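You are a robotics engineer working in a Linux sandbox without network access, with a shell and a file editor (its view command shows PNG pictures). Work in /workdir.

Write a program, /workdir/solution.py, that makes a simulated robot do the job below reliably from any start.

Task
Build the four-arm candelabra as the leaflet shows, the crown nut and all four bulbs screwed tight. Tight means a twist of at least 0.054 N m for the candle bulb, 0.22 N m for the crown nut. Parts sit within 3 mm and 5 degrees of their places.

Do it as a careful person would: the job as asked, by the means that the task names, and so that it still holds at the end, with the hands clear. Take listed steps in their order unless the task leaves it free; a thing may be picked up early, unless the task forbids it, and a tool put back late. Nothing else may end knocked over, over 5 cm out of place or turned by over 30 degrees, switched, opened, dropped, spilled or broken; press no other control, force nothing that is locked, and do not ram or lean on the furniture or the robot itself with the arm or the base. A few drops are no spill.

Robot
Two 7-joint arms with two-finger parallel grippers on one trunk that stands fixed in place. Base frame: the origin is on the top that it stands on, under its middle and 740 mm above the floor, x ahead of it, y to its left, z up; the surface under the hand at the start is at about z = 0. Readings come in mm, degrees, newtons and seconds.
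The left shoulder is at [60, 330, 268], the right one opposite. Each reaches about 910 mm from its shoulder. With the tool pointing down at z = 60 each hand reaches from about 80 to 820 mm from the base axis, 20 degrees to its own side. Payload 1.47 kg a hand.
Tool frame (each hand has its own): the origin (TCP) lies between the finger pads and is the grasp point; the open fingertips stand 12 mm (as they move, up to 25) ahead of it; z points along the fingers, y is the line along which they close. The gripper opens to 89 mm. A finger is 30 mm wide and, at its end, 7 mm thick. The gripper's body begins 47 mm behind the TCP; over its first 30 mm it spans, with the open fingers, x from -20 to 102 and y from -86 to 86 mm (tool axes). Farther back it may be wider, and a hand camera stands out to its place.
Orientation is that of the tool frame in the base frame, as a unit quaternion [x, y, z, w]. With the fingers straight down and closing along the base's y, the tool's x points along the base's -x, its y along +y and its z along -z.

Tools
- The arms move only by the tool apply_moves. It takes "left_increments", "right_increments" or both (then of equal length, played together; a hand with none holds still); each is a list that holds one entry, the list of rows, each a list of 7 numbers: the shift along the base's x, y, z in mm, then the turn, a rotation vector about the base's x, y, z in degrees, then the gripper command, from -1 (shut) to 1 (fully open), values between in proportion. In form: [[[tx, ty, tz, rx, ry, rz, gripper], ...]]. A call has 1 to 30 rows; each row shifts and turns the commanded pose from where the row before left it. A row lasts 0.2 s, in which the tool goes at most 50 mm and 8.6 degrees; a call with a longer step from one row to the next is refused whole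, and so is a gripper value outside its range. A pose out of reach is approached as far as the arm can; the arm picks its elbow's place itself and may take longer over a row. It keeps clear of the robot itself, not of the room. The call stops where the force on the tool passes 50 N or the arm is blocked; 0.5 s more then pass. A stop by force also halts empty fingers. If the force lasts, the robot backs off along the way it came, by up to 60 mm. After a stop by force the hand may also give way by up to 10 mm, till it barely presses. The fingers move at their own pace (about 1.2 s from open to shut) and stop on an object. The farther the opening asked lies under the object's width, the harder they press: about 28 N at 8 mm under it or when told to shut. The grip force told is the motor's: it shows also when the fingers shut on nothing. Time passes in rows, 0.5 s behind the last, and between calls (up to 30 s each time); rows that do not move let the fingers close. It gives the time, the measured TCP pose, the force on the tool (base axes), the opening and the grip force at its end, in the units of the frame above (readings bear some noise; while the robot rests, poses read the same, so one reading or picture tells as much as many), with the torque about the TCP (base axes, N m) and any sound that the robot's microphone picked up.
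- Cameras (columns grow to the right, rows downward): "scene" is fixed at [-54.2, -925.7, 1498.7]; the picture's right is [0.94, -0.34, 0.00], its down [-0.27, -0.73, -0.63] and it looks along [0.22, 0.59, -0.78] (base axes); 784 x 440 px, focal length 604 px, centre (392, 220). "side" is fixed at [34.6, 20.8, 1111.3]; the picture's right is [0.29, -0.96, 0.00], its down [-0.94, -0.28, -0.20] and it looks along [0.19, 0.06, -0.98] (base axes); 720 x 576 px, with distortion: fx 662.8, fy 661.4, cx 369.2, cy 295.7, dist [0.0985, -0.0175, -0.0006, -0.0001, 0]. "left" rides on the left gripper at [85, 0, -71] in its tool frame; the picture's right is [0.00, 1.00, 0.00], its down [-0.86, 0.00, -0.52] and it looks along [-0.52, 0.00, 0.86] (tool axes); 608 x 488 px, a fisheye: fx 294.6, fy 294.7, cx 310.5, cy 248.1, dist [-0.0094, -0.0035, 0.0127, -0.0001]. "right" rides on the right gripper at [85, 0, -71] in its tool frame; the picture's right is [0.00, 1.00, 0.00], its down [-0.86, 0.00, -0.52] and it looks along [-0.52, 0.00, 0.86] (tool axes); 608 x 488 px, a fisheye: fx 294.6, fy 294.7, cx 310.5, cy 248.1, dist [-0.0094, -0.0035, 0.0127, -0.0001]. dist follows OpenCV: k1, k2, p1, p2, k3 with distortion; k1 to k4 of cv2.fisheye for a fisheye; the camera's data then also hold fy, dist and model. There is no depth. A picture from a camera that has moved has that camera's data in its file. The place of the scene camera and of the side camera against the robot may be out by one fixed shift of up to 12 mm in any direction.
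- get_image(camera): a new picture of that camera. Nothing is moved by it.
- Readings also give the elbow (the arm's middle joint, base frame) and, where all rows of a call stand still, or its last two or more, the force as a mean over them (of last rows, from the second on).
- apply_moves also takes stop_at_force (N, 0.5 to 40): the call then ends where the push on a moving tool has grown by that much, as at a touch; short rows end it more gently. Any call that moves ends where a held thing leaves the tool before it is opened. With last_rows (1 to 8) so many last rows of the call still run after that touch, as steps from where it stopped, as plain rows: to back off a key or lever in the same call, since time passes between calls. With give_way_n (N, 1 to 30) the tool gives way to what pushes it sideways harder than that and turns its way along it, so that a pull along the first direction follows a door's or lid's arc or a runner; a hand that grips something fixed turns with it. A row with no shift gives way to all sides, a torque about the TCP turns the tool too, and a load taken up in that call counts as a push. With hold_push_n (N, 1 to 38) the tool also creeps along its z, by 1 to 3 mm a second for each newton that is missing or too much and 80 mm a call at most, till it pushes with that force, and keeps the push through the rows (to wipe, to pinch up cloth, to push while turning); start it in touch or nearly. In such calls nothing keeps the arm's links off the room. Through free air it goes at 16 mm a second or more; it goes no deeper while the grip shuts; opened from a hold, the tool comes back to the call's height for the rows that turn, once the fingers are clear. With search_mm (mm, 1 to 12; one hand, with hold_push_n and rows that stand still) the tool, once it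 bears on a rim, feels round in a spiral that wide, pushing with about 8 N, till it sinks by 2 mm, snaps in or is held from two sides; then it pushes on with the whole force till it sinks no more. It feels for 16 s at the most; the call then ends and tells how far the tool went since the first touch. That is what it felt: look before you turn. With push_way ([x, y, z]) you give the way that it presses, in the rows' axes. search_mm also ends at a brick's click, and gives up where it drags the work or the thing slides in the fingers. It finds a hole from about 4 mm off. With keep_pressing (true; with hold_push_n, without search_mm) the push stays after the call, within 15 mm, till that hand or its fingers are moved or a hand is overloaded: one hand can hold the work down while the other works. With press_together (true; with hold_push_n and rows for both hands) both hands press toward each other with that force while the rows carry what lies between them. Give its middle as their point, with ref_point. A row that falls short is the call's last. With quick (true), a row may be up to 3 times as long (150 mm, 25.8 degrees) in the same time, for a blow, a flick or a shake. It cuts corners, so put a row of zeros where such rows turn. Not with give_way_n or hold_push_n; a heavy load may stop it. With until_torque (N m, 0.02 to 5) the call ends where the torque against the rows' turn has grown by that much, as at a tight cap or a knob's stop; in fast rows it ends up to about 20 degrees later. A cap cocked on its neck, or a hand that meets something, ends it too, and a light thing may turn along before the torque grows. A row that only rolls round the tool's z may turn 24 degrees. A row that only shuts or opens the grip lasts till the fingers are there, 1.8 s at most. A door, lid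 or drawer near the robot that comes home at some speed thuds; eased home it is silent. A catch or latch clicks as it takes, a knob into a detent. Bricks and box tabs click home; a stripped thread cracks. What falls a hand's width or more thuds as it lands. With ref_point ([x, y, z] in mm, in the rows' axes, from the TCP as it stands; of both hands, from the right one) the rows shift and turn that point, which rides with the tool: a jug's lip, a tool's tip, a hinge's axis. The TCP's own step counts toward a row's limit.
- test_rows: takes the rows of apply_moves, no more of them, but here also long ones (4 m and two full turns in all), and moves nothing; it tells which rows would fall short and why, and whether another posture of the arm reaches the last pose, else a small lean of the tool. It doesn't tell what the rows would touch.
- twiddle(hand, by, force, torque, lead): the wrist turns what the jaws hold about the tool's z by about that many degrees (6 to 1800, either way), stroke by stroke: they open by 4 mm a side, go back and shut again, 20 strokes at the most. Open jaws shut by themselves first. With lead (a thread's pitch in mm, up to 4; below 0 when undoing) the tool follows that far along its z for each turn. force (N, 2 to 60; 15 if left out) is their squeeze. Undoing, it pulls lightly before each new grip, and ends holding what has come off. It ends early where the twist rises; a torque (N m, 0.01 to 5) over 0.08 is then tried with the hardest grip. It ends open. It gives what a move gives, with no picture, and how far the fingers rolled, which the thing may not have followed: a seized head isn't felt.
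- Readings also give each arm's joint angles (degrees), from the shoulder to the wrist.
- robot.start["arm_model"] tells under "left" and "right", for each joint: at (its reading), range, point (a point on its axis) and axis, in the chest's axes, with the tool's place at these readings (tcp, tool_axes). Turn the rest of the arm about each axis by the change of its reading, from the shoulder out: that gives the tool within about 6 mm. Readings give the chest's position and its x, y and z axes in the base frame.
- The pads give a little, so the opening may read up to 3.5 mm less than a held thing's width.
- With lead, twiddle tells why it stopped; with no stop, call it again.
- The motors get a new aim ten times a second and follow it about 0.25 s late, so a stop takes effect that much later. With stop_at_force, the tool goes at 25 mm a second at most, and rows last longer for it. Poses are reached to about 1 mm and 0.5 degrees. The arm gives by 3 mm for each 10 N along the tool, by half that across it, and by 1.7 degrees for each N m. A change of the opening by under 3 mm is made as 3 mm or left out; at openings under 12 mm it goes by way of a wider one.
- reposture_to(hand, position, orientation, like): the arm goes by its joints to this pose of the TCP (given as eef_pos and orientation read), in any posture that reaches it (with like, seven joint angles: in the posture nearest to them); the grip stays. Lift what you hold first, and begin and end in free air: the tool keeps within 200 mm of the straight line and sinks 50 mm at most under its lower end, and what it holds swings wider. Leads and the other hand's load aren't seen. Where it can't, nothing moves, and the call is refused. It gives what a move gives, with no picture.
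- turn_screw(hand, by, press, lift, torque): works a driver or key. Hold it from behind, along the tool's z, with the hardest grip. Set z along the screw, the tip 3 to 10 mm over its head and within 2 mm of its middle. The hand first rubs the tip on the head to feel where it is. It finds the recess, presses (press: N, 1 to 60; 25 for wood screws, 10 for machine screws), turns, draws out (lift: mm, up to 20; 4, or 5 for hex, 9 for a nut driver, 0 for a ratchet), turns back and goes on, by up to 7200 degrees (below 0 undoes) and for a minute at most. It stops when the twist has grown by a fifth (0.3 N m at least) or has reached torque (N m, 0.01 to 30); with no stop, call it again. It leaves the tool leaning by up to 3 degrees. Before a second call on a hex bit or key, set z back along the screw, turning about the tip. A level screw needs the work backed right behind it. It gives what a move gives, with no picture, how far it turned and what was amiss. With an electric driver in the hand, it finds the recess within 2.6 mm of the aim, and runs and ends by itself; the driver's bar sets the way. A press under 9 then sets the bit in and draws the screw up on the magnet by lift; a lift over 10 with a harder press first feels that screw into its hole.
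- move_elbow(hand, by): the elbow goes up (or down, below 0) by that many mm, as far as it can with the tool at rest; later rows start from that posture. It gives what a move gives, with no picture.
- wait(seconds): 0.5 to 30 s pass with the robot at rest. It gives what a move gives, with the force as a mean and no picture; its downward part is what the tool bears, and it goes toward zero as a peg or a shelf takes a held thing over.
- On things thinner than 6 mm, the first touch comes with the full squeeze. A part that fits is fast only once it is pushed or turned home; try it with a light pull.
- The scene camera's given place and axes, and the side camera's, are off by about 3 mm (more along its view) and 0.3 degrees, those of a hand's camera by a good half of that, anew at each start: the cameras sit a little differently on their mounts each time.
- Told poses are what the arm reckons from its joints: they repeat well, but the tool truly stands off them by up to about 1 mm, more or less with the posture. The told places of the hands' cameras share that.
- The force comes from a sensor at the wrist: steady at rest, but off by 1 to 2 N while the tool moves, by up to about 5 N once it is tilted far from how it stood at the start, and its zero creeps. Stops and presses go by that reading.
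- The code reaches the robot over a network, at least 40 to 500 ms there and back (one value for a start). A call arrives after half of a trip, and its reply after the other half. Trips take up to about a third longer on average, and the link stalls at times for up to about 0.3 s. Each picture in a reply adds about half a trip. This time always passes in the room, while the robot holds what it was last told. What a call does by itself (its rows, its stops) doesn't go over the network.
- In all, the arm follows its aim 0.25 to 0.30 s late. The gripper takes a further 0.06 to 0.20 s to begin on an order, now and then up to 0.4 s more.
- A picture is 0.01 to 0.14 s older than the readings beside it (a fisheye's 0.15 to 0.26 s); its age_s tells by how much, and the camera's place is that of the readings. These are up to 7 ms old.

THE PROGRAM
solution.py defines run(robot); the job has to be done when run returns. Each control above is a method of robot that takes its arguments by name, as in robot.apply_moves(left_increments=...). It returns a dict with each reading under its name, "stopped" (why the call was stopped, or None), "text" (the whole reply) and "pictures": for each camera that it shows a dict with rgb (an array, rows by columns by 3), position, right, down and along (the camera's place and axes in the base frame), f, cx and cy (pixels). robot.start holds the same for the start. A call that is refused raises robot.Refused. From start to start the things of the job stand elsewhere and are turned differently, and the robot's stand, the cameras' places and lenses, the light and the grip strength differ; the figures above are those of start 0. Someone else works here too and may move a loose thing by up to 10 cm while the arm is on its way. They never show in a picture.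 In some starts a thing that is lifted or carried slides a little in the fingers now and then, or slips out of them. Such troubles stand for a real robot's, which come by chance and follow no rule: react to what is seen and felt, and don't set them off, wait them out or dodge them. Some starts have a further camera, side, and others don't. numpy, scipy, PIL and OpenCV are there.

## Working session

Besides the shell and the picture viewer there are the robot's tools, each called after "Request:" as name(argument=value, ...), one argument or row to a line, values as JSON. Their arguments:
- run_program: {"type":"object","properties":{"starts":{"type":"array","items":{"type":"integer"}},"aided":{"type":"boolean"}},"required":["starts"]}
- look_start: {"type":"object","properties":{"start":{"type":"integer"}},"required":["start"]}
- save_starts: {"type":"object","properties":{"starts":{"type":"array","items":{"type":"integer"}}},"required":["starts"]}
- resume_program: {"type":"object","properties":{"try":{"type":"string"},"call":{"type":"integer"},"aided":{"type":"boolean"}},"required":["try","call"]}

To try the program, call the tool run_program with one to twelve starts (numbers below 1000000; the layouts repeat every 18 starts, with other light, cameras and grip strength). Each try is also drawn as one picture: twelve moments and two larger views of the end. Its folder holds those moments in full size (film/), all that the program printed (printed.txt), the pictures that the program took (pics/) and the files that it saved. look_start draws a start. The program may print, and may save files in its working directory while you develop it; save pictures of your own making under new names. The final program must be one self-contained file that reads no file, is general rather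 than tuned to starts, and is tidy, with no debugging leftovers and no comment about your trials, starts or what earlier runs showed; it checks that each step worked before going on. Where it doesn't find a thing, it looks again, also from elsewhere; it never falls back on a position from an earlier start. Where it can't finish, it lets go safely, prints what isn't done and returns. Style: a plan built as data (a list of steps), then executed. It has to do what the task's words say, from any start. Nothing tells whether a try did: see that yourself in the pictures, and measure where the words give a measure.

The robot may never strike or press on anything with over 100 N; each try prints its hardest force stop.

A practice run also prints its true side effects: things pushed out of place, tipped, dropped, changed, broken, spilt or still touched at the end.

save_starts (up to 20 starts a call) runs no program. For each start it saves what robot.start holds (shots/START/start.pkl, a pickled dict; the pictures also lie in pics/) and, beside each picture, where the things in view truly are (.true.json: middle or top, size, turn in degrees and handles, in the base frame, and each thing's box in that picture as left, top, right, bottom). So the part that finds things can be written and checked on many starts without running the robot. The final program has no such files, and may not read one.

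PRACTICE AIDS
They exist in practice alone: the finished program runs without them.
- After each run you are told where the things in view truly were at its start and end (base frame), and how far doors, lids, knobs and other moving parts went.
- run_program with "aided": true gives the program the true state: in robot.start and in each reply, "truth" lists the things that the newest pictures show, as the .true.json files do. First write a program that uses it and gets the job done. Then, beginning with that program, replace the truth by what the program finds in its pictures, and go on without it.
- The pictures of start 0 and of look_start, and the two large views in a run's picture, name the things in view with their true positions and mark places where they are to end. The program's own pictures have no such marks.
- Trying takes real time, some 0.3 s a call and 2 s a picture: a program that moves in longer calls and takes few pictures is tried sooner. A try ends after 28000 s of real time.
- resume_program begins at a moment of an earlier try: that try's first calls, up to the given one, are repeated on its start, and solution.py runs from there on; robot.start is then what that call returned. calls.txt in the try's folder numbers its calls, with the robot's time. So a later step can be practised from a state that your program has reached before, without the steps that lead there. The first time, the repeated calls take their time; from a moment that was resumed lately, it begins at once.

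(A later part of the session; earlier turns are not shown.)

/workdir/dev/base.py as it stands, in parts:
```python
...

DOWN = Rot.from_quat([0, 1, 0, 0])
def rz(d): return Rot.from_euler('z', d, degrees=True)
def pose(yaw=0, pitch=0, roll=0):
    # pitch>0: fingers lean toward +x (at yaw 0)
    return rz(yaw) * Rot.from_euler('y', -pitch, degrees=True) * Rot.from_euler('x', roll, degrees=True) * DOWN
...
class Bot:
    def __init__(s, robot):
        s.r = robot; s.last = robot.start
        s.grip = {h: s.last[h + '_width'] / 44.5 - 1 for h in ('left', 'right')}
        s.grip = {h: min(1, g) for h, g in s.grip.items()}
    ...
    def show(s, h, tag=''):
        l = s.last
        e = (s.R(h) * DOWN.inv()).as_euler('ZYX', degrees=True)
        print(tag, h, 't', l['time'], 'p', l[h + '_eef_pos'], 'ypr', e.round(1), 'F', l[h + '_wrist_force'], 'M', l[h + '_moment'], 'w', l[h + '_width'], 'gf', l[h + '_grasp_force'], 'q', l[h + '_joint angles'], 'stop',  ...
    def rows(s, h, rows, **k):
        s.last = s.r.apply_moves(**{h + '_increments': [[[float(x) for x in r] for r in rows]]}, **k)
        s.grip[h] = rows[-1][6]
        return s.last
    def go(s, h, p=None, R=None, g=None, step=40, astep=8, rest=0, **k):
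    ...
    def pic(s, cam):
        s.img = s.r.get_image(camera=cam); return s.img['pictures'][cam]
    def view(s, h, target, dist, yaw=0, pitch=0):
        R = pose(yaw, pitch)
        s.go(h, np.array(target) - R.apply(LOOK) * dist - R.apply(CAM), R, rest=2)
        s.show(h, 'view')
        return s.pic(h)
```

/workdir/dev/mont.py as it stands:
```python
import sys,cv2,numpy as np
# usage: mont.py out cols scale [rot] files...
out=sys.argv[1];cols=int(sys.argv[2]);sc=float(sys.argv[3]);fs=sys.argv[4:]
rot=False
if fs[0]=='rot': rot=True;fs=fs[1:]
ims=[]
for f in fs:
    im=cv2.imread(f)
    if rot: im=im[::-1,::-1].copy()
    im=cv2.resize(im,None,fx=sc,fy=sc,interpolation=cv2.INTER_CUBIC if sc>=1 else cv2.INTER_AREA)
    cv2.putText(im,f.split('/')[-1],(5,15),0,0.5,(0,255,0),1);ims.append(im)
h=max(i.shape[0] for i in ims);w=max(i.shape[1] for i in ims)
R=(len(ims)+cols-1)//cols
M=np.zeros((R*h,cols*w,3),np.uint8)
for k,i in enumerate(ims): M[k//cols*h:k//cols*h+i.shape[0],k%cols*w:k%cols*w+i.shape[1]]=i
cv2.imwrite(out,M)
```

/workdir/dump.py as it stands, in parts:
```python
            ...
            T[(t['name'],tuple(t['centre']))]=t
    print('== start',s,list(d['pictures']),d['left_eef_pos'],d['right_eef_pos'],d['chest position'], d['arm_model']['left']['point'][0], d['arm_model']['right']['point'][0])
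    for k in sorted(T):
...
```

View /workdir/v/a.png

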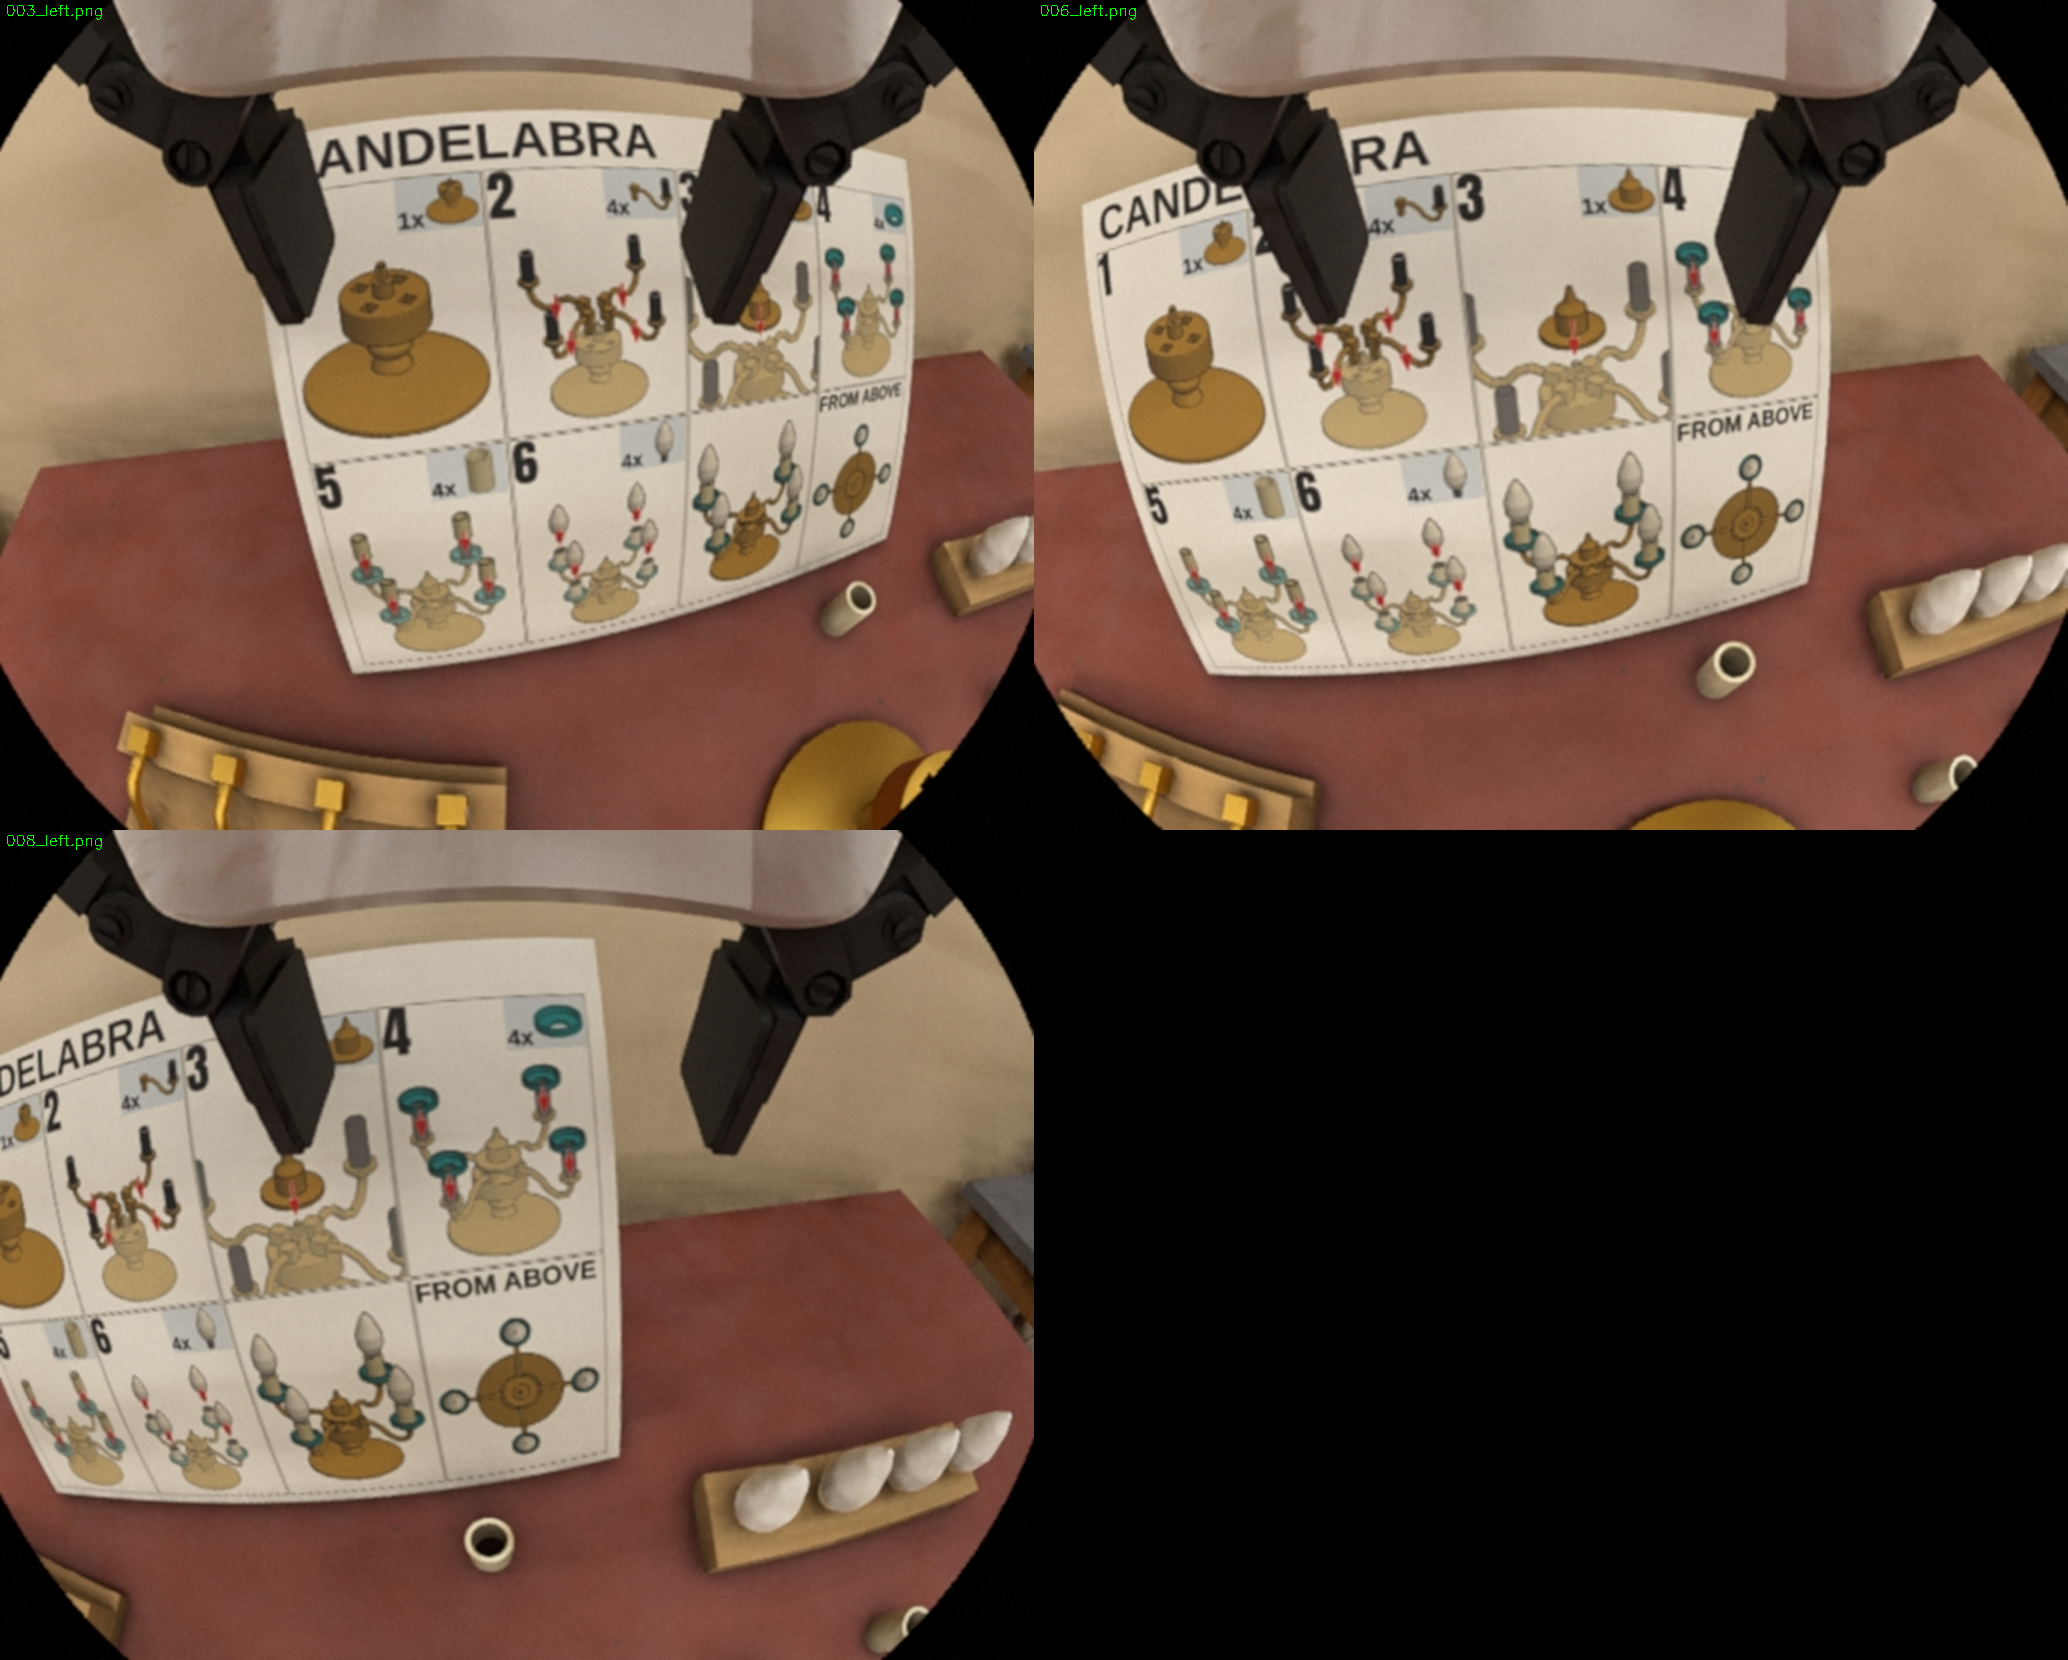

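```bash
cd /workdir; D=runs/004_start0/pics; python3 dev/mont.py v/a.png 3 1.15 rot $D/012_left.png $D/014_left.png $D/017_left.png $D/021_left.png $D/023_left.png $D/026_left.png;  python3 dev/mont.py v/b.png 3 1.15 rot $D/029_left.png $D/033_right.png $D/036_right.png $D/038_right.png $D/041_right.png
```

```text
(no output)
```

View /workdir/v/a.png

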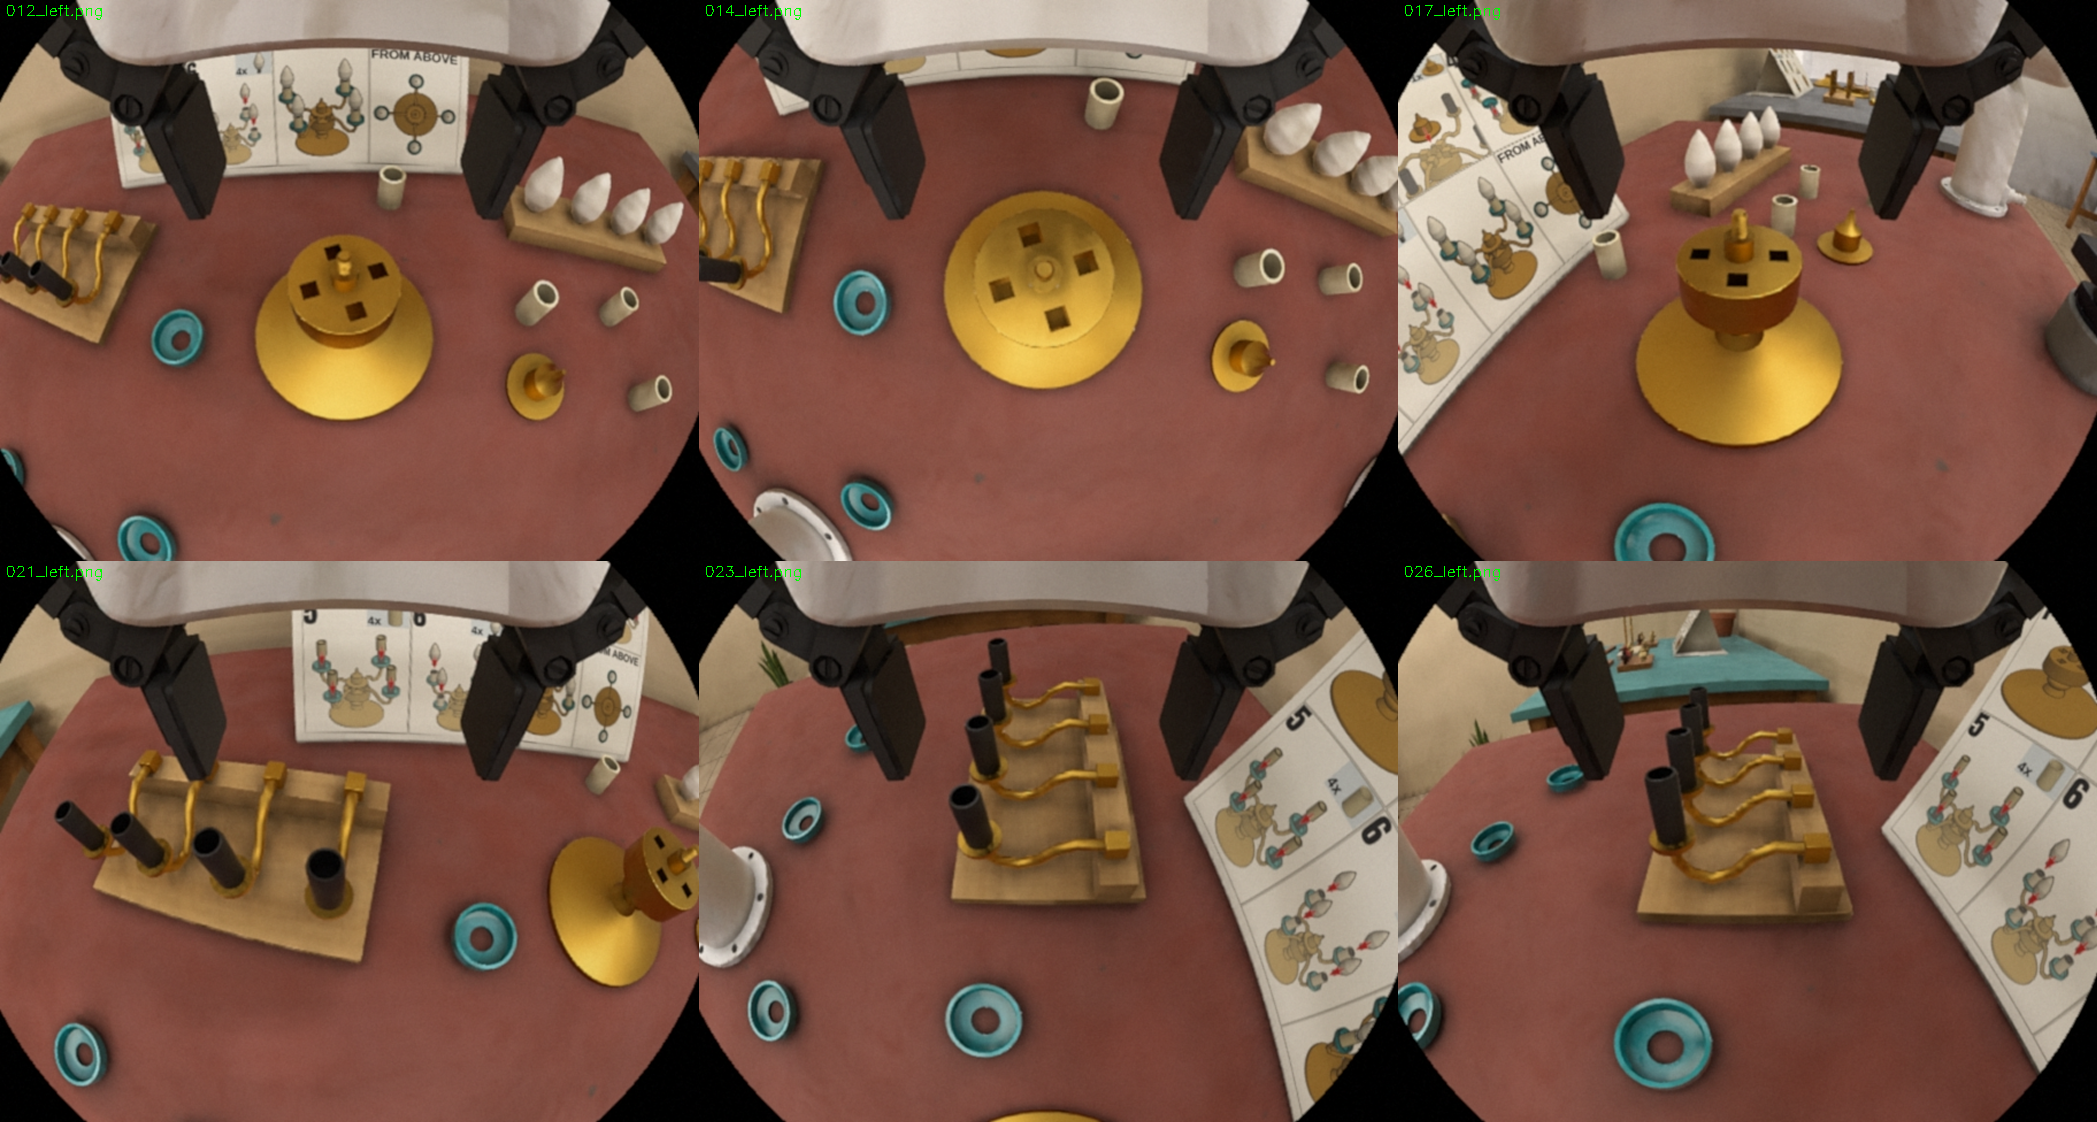

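View /workdir/v/b.png

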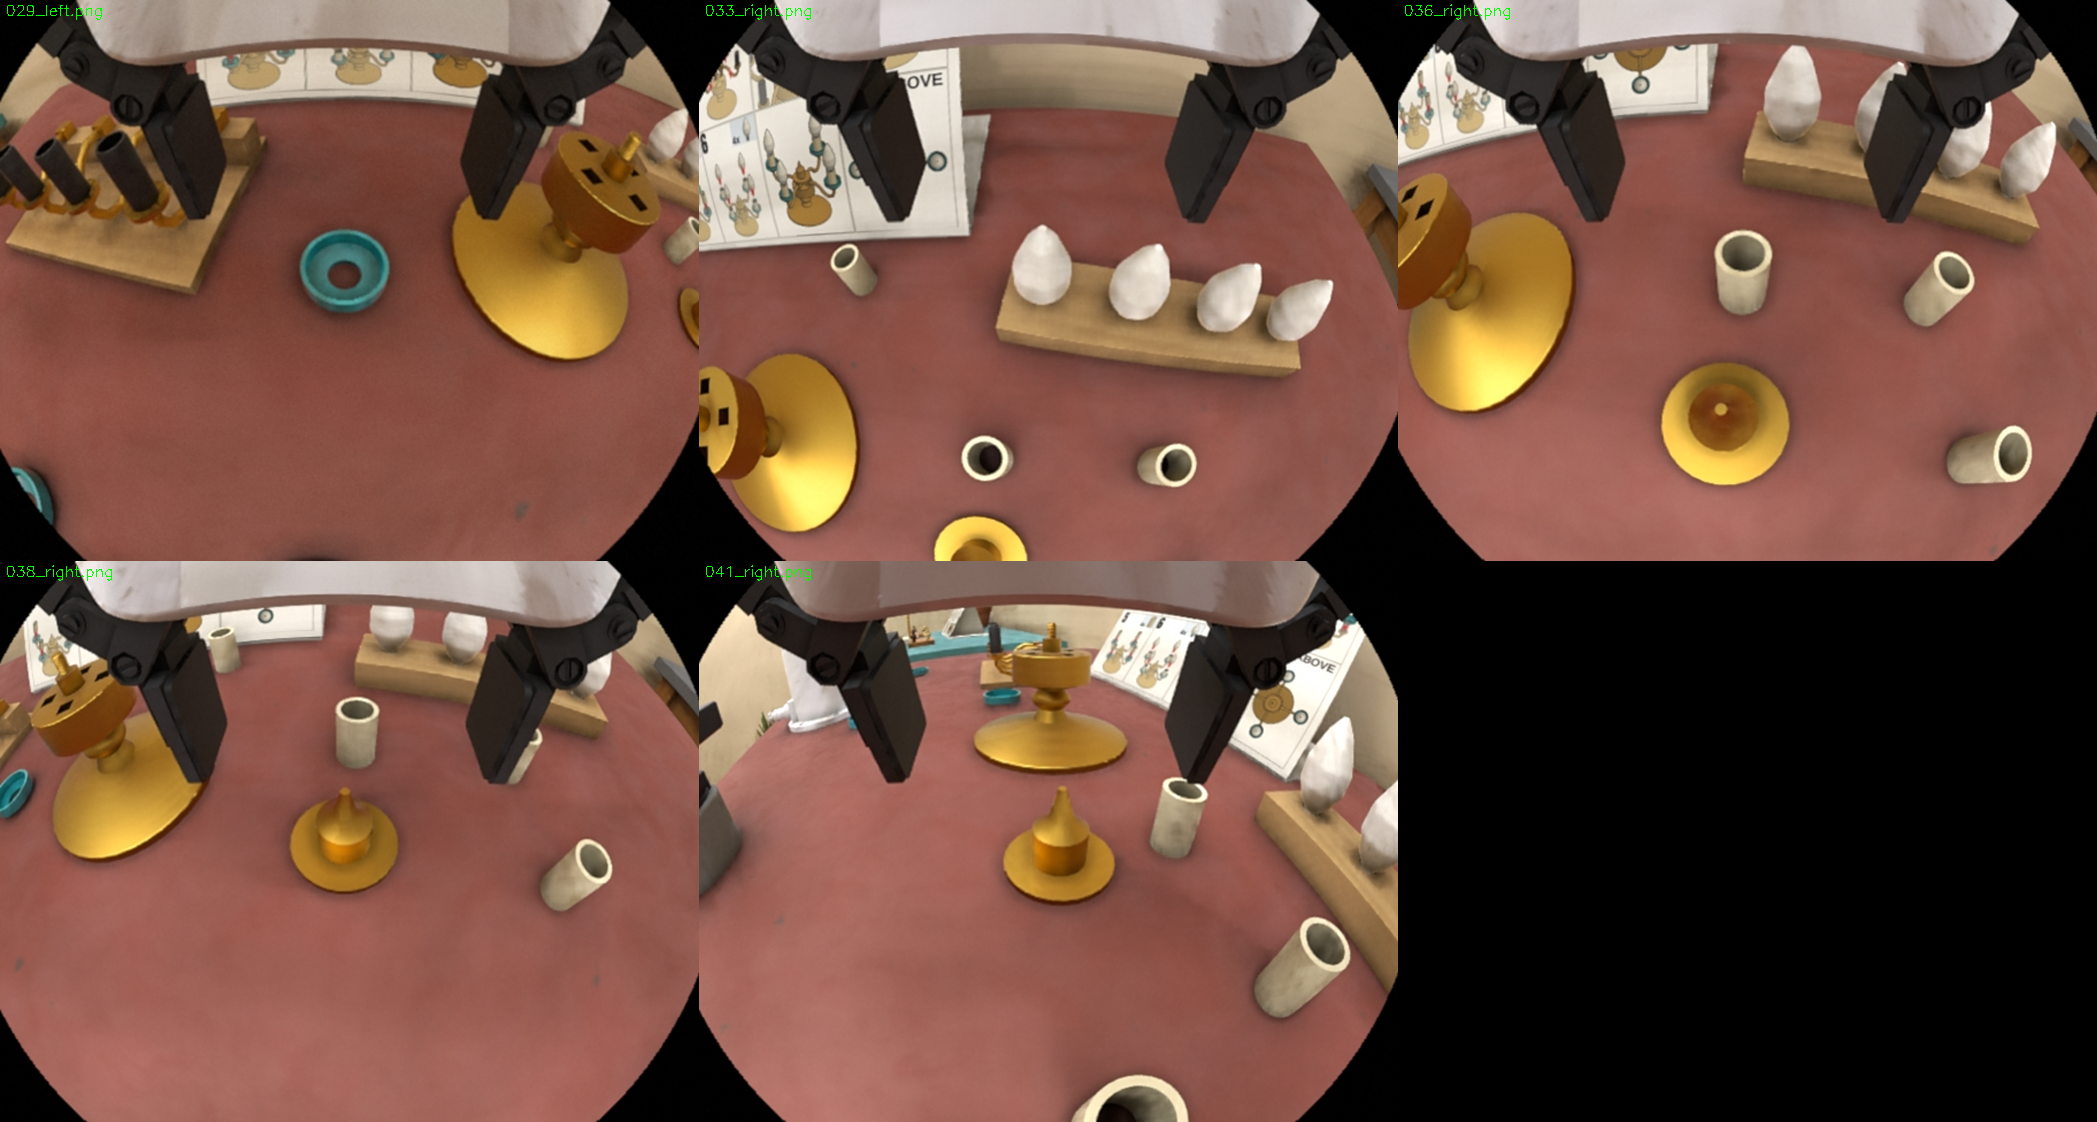

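```bash
cd /workdir; cat > dev/vis.py <<'E'
import json,cv2,numpy as np
def load(f):
    f=f.replace('.png','')
    d=json.load(open(f+'.json'))
    d={k:(np.array(v,float) if isinstance(v,list) else v) for k,v in d.items()}
    d['rgb']=cv2.imread(f+'.png')[:,:,::-1].copy()
    return d
def axes(c): return np.array([c['right'],c['down'],c['along']])
def project(c,P):
    P=np.asarray(P,float);q=(P-c['position'])@axes(c).T
    x,y,z=q[...,0],q[...,1],q[...,2]
    fy=c.get('fy',c['f'])
    if c.get('model')=='fisheye':
        r=np.hypot(x,y)+1e-12;t=np.arctan2(r,z);k=c['dist'];t2=t*t
        s=t*(1+t2*(k[0]+t2*(k[1]+t2*(k[2]+t2*k[3]))))/r
        u,v=x*s,y*s
    else:
        u,v=x/z,y/z
        if 'dist' in c:
            k1,k2,p1,p2,k3=c['dist'];r2=u*u+v*v;s=1+r2*(k1+r2*(k2+r2*k3))
            u,v=u*s+2*p1*u*v+p2*(r2+2*u*u),v*s+p1*(r2+2*v*v)+2*p2*u*v
    return np.stack([c['f']*u+c['cx'],fy*v+c['cy']],-1)
def rays(c,uv):
    uv=np.asarray(uv,float);u=(uv[...,0]-c['cx'])/c['f'];v=(uv[...,1]-c['cy'])/c.get('fy',c['f'])
    if c.get('model')=='fisheye':
        td=np.hypot(u,v)+1e-12;t=td.copy();k=c['dist']
        for _ in range(10):
            t2=t*t;t=td/(1+t2*(k[0]+t2*(k[1]+t2*(k[2]+t2*k[3]))))
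        d=np.stack([u/td*np.sin(t),v/td*np.sin(t),np.cos(t)],-1)
    else: d=np.stack([u,v,np.ones_like(u)],-1)
    return d@axes(c)
def onplane(c,uv,z):
    d=rays(c,uv);return c['position']+d*((z-c['position'][2])/d[...,2])[...,None]
def rect(c,o,ex,ey,xr,yr,s=8,grid=10):
    xs=np.arange(xr[0],xr[1],1/s);ys=np.arange(yr[1],yr[0],-1/s)
    X,Y=np.meshgrid(xs,ys)
    P=np.array(o,float)+X[...,None]*np.array(ex)+Y[...,None]*np.array(ey)
    uv=project(c,P).astype(np.float32)
    im=cv2.remap(c['rgb'][:,:,::-1],uv[...,0],uv[...,1],cv2.INTER_CUBIC)
    if grid:
        o2=im.copy()
        for x in range(int(np.ceil(xr[0]/grid))*grid,int(xr[1]),grid):
            px=int(round((x-xr[0])*s));cv2.line(o2,(px,0),(px,im.shape[0]),(0,255,0),1);cv2.putText(im,str(x),(px+2,12),0,.4,(255,255,255),1)
        for y in range(int(np.ceil(yr[0]/grid))*grid,int(yr[1]),grid):
            py=int(round((yr[1]-y)*s));cv2.line(o2,(0,py),(im.shape[1],py),(0,255,0),1);cv2.putText(im,str(y),(2,py-2),0,.4,(255,255,255),1)
        im=cv2.addWeighted(im,.7,o2,.3,0)
    return im
def side(c,o,xr,yr,s=8,grid=10):
    d=np.array(o,float)-c['position'];d[2]=0;d/=np.linalg.norm(d)
    return rect(c,[o[0],o[1],0],[d[1],-d[0],0],[0,0,1],xr,yr,s,grid)
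def tile(ims,cols):
    h=max(i.shape[0] for i in ims);w=max(i.shape[1] for i in ims);R=(len(ims)+cols-1)//cols
    M=np.zeros((R*h,cols*w,3),np.uint8)
    for k,i in enumerate(ims): M[k//cols*h:k//cols*h+i.shape[0],k%cols*w:k%cols*w+i.shape[1]]=i
    return M
E
cat > dev/t1.py <<'E'
import sys;sys.path.insert(0,'dev')
from vis import *
D='runs/004_start0/pics/'
a=side(load(D+'041_right'),[327,80],(-80,80),(-10,120),6)
c=load(D+'026_left');t=np.radians(169)
b=rect(c,[373,318,0],[-np.cos(t),-np.sin(t),0],[0,0,1],(-80,80),(-10,120),6)
e=side(load(D+'038_right'),[448,-119],(-80,80),(-10,120),6)
e=side(load(D+'041_right'),[448,-119],(-80,80),(-10,120),6)
f=rect(load(D+'014_left'),[327,80,83],[0,-1,0],[1,0,0],(-50,50),(-40,40),9)
cv2.imwrite('v/a.png',tile([a,b,e,f],2))
E
python3 dev/t1.py
```

```text
Traceback (most recent call last):
  File "/workdir/dev/t1.py", line 4, in <module>
    a=side(load(D+'041_right'),[327,80],(-80,80),(-10,120),6)
  File "/workdir/dev/vis.py", line 49, in side
    d=np.array(o,float)-c['position'];d[2]=0;d/=np.linalg.norm(d)
      ~~~~~~~~~~~~~~~~~^~~~~~~~~~~~~~
ValueError: operands could not be broadcast together with shapes (2,) (3,) 
```

View /workdir/v/a.png

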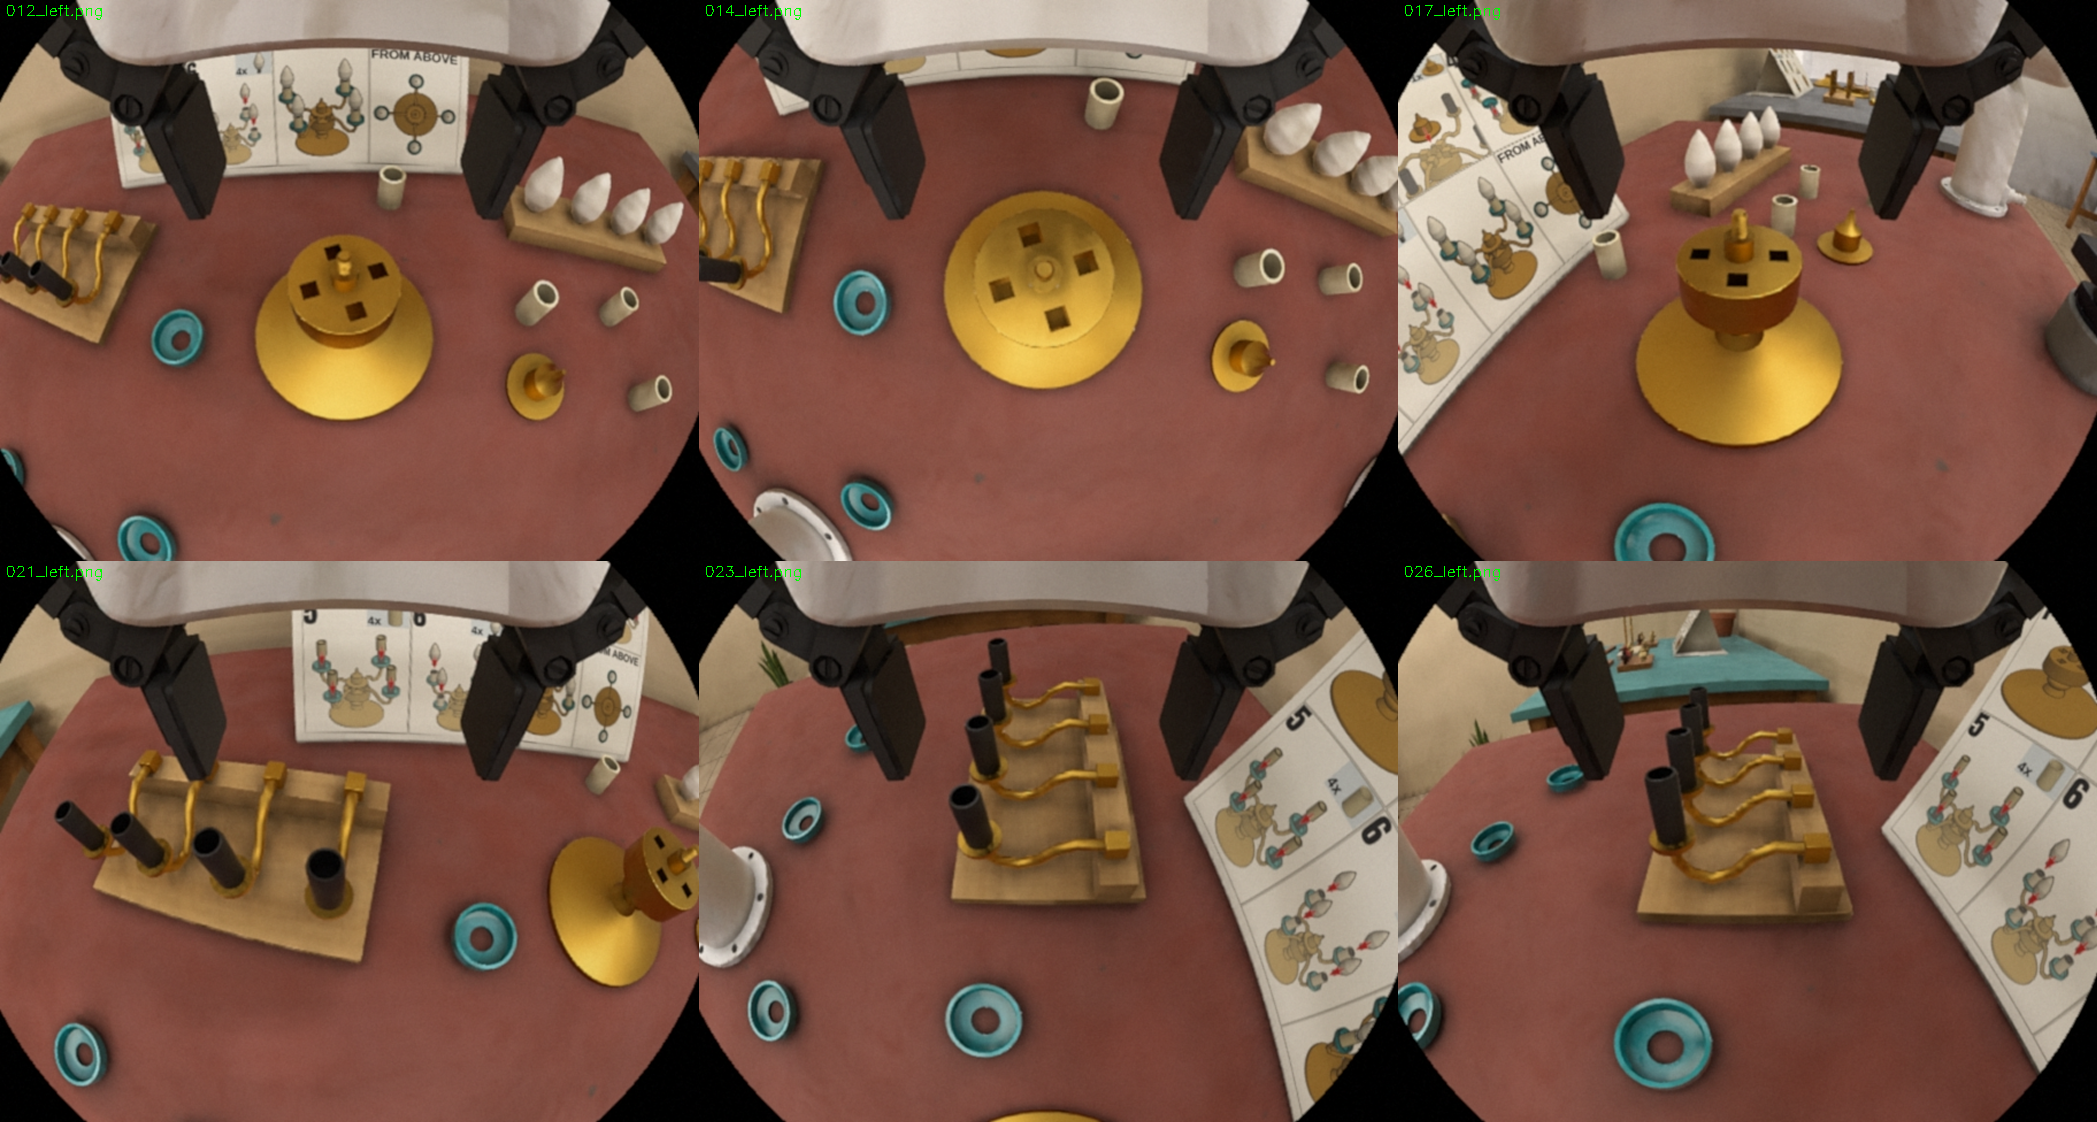

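```bash
cd /workdir; sed -i "s/d=np.array(o,float)-c\['position'\];d\[2\]=0/d=np.array([o[0],o[1],0.])-c['position'];d[2]=0/" dev/vis.py; python3 dev/t1.py
```

```text
(no output)
```

View /workdir/v/a.png

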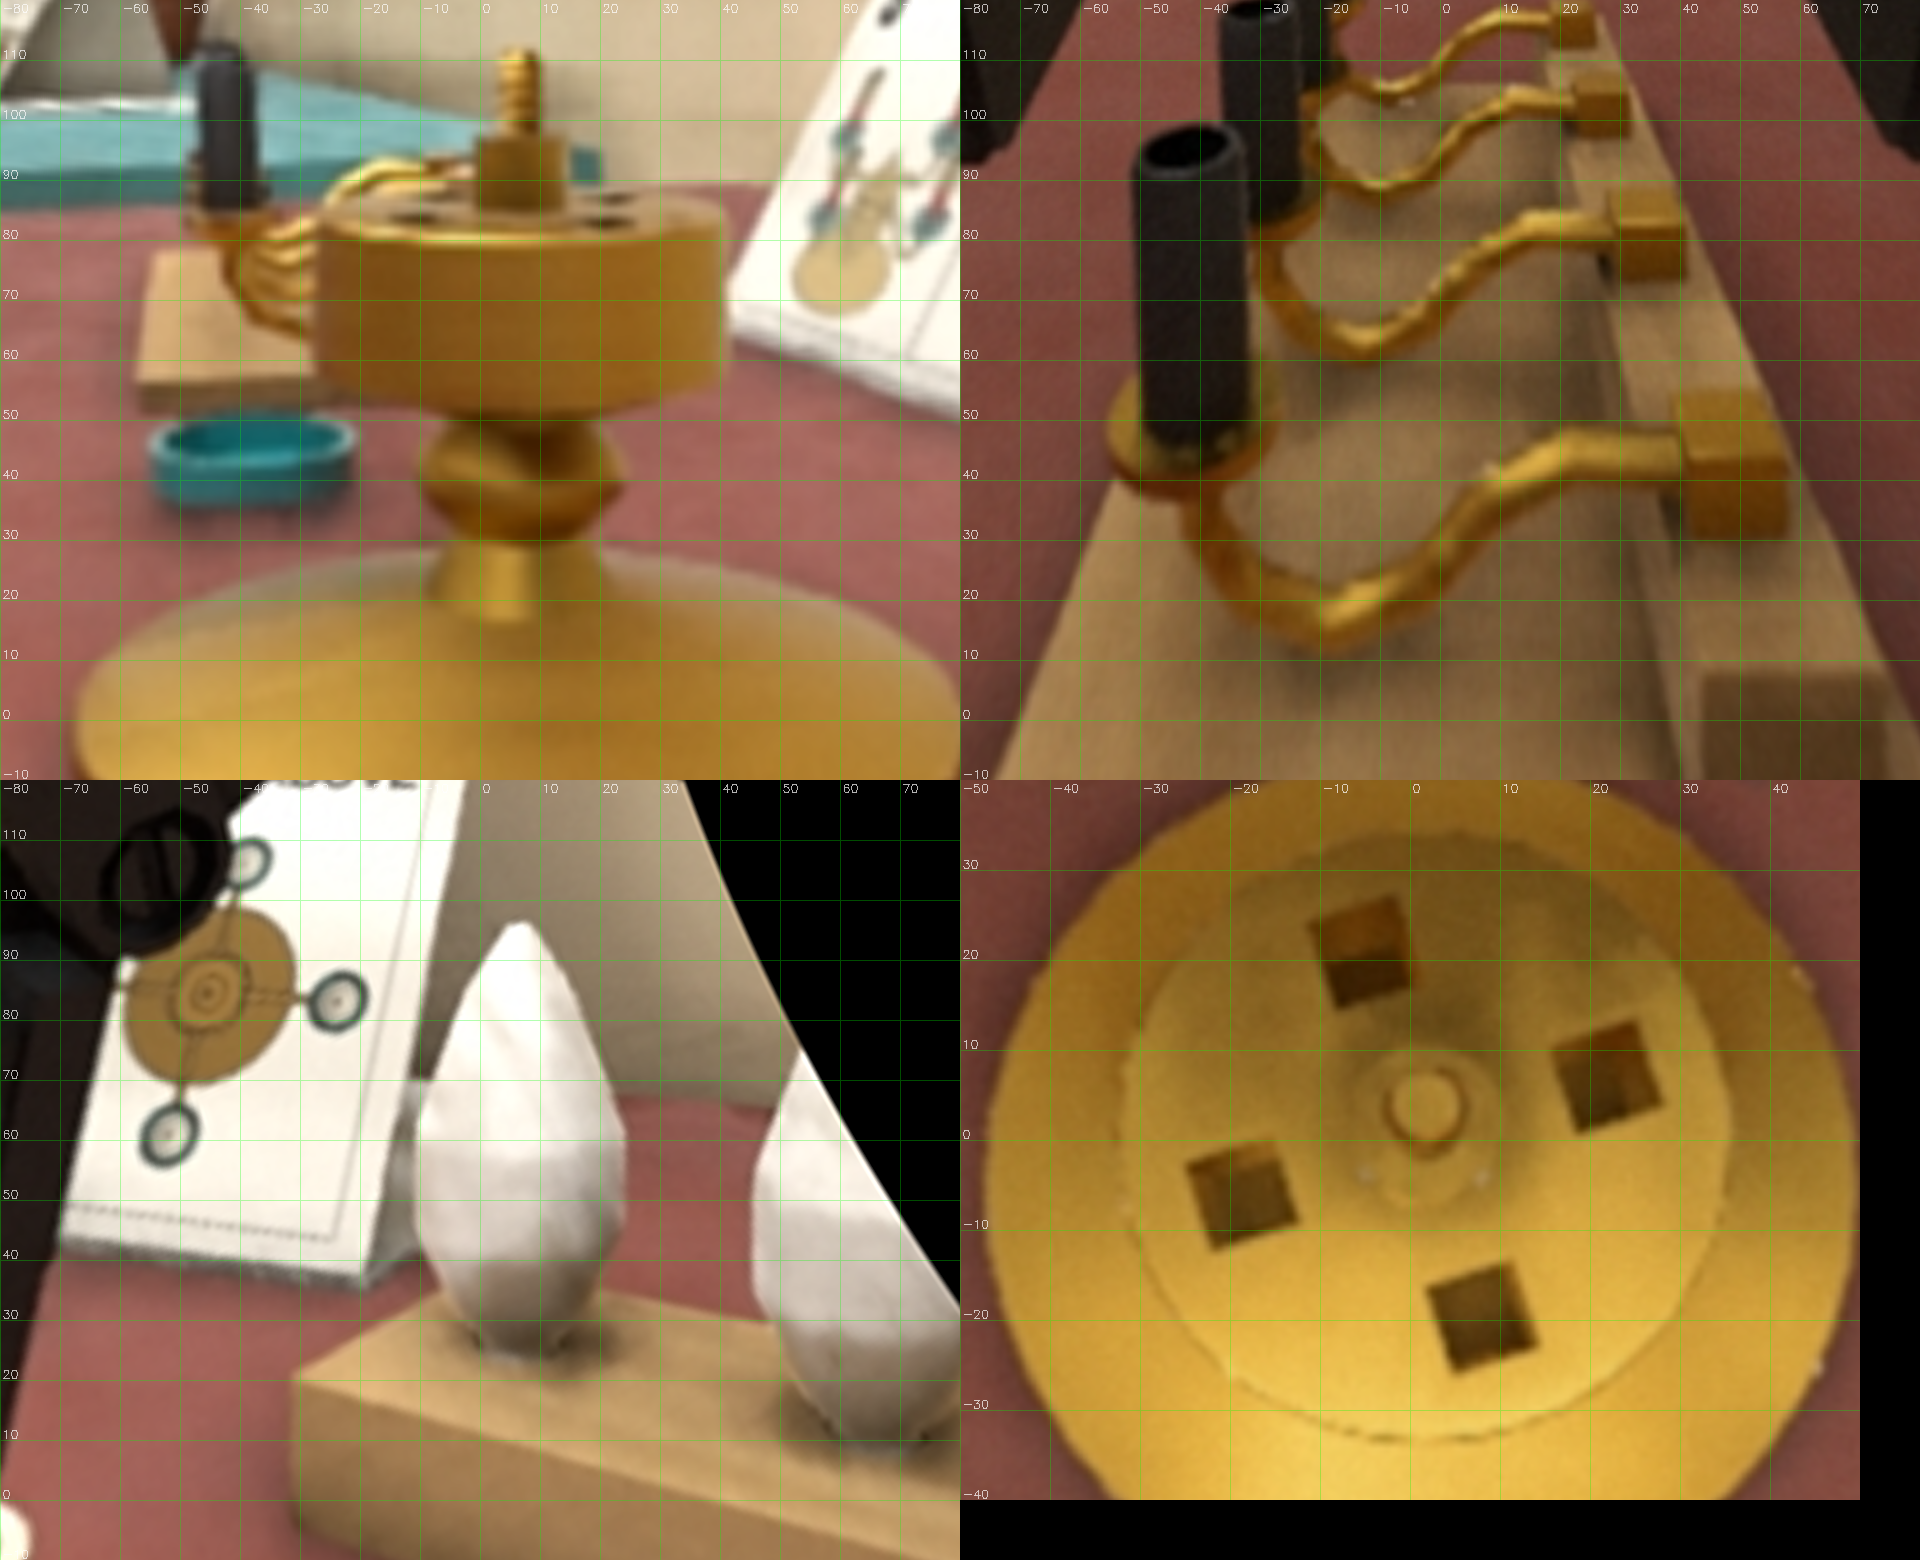

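```bash
cd /workdir && python3 - <<'E'
s=open('dev/base.py').read()
s=s.replace("s.last['stopped'], flush=True)","XX")
s=s.replace("""'stop', l['stopped'], flush=True)""","""'stop', l['stopped'], flush=True, file=LOG)""")
s=s.replace("DOWN = Rot","LOG = open('log.txt','w')\ndef say(*a): print(*a, file=LOG, flush=True)\nDOWN = Rot",1)
s=s.replace("s.img = s.r.get_image(camera=cam); return s.img['pictures'][cam]","s.img = s.r.get_image(camera=cam); s.pics.append((cam, {k:v for k,v in s.last.items() if k not in ('pictures','truth')}, s.img['pictures'][cam])); return s.img['pictures'][cam]")
s=s.replace("s.r = robot; s.last = robot.start","s.r = robot; s.last = robot.start; s.pics = []")
open('dev/base.py','w').write(s)
E
cat dev/base.py > solution.py; cat >> solution.py <<'E'

def run(robot):
    b = Bot(robot)
    b.go('right', [330, -300, 330]); b.show('right')
    for i in range(3):
        b.rows('right', [[0]*6+[1]]); b.show('right','zero')
    for d in (0.1,0.1,0.2,0.2,0.5,-0.5,-0.2,1,-1):
        b.rows('right', [[d,d,d,0,0,0,1]]); b.show('right','step %s'%d)
    for i in range(4):
        b.rows('right', [[40,0,0,0,0,0,1]]); b.show('right','+40')
        b.rows('right', [[-40,0,0,0,0,0,1]]); b.show('right','-40')
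    say(robot.test_rows(right_increments=[[[-300,0,-300,0,0,0,1]]]))
    say(robot.test_rows(right_increments=[[[0,0,0,0,0,-170,1]]]))
    say(robot.test_rows(right_increments=[[[0,0,0,0,0,10,1]]]))
    S=[327,80,83]
    for h,yaws in (('left',(0,-60,60,120,170)),('right',(0,60,120,170,-40))):
        for yaw in yaws:
            b.go(h,[300,80,250],pose(yaw))
            for dist,off in ((260,(0,0)),(170,(0,0)),(170,(-70,0)),(170,(-30,60)),(170,(-30,-60))):
                if yaw!=0 and off[1]: continue
                o=rz(yaw).apply([off[0],off[1],0])
                b.view(h,np.array(S)+o,dist,yaw,0)
        b.go(h,[300,80,280],pose(0))
        for g in (0.5,0,-0.5,-1,1):
            b.rows(h,[[0]*6+[g]]); b.rows(h,[[0]*6+[g]]); b.show(h,'grip %s'%g); b.pic(h)
        b.go(h,[330,350 if h=='left' else -300,300],pose(0))
    b.go('right',[330,-300,60]); 
    for g in (1,0,-0.6,-1):
        b.rows('right',[[0]*6+[g]])
        b.go('right',[330,-300,0],stop_at_force=3); b.show('right','touch g %s'%g); say(b.last['text'])
        b.go('right',[330,-300,40])
    pickle.dump(b.pics,open('pics.pkl','wb'))
E
```

```text
(no output)
```

Request:
run_program(
  starts=[0],
)

```text
start 0: the program ran to its end; ended at 163 s after 149 calls; force stops 0; side effects: none; picture: runs/005_start0/film.png
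truly, at the start (base frame, mm): candelabra stand middle [327.0, 80.0, 55.0], turned -72.0 degrees; candelabra arm middle [408.0, 494.0, 54.0], turned 169.0 degrees; enamel drip cup middle [209.0, 514.0, 7.0], turned -101.0 degrees; candle sleeve middle [470.0, 32.0, 19.0], turned -80.0 degrees; candelabra arm middle [396.0, 435.0, 54.0], turned 169.0 degrees; enamel drip cup middle [153.0, 408.0, 7.0], turned -115.0 degrees; candle sleeve middle [340.0, -88.0, 19.0], turned -114.0 degrees; candelabra arm middle [385.0, 377.0, 54.0], turned 169.0 degrees; enamel drip cup middle [140.0, 229.0, 7.0], turned -115.0 degrees; candle sleeve middle [331.0, -194.0, 19.0], turned -91.0 degrees; candelabra arm middle [373.0, 318.0, 54.0], turned 169.0 degrees; enamel drip cup middle [315.0, 218.0, 7.0], turned -85.0 degrees; candle sleeve middle [239.0, -206.0, 19.0], turned -80.0 degrees; candle bulb middle [448.0, -119.0, 51.0], turned 79.0 degrees; candle bulb middle [437.0, -178.0, 51.0], turned 79.0 degrees; candle bulb middle [426.0, -237.0, 51.0], turned 79.0 degrees
truly, at the end (base frame, mm): candelabra stand middle [327.0, 80.0, 55.0], turned -72.0 degrees; candelabra arm middle [408.0, 494.0, 54.0], turned 169.0 degrees; enamel drip cup middle [209.0, 514.0, 7.0], turned -101.0 degrees; candle sleeve middle [470.0, 32.0, 19.0], turned -80.0 degrees; candelabra arm middle [396.0, 435.0, 54.0], turned 169.0 degrees; enamel drip cup middle [153.0, 408.0, 7.0], turned -115.0 degrees; candle sleeve middle [340.0, -88.0, 19.0], turned -114.0 degrees; candelabra arm middle [385.0, 377.0, 54.0], turned 169.0 degrees; enamel drip cup middle [140.0, 229.0, 7.0], turned -115.0 degrees; candle sleeve middle [331.0, -194.0, 19.0], turned -91.0 degrees; candelabra arm middle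 [373.0, 318.0, 54.0], turned 169.0 degrees; enamel drip cup middle [315.0, 218.0, 7.0], turned -85.0 degrees; candle sleeve middle [239.0, -206.0, 19.0], turned -80.0 degrees; candle bulb middle [448.0, -119.0, 51.0], turned 79.0 degrees; candle bulb middle [437.0, -178.0, 51.0], turned 79.0 degrees; candle bulb middle [426.0, -237.0, 51.0], turned 79.0 degrees
```

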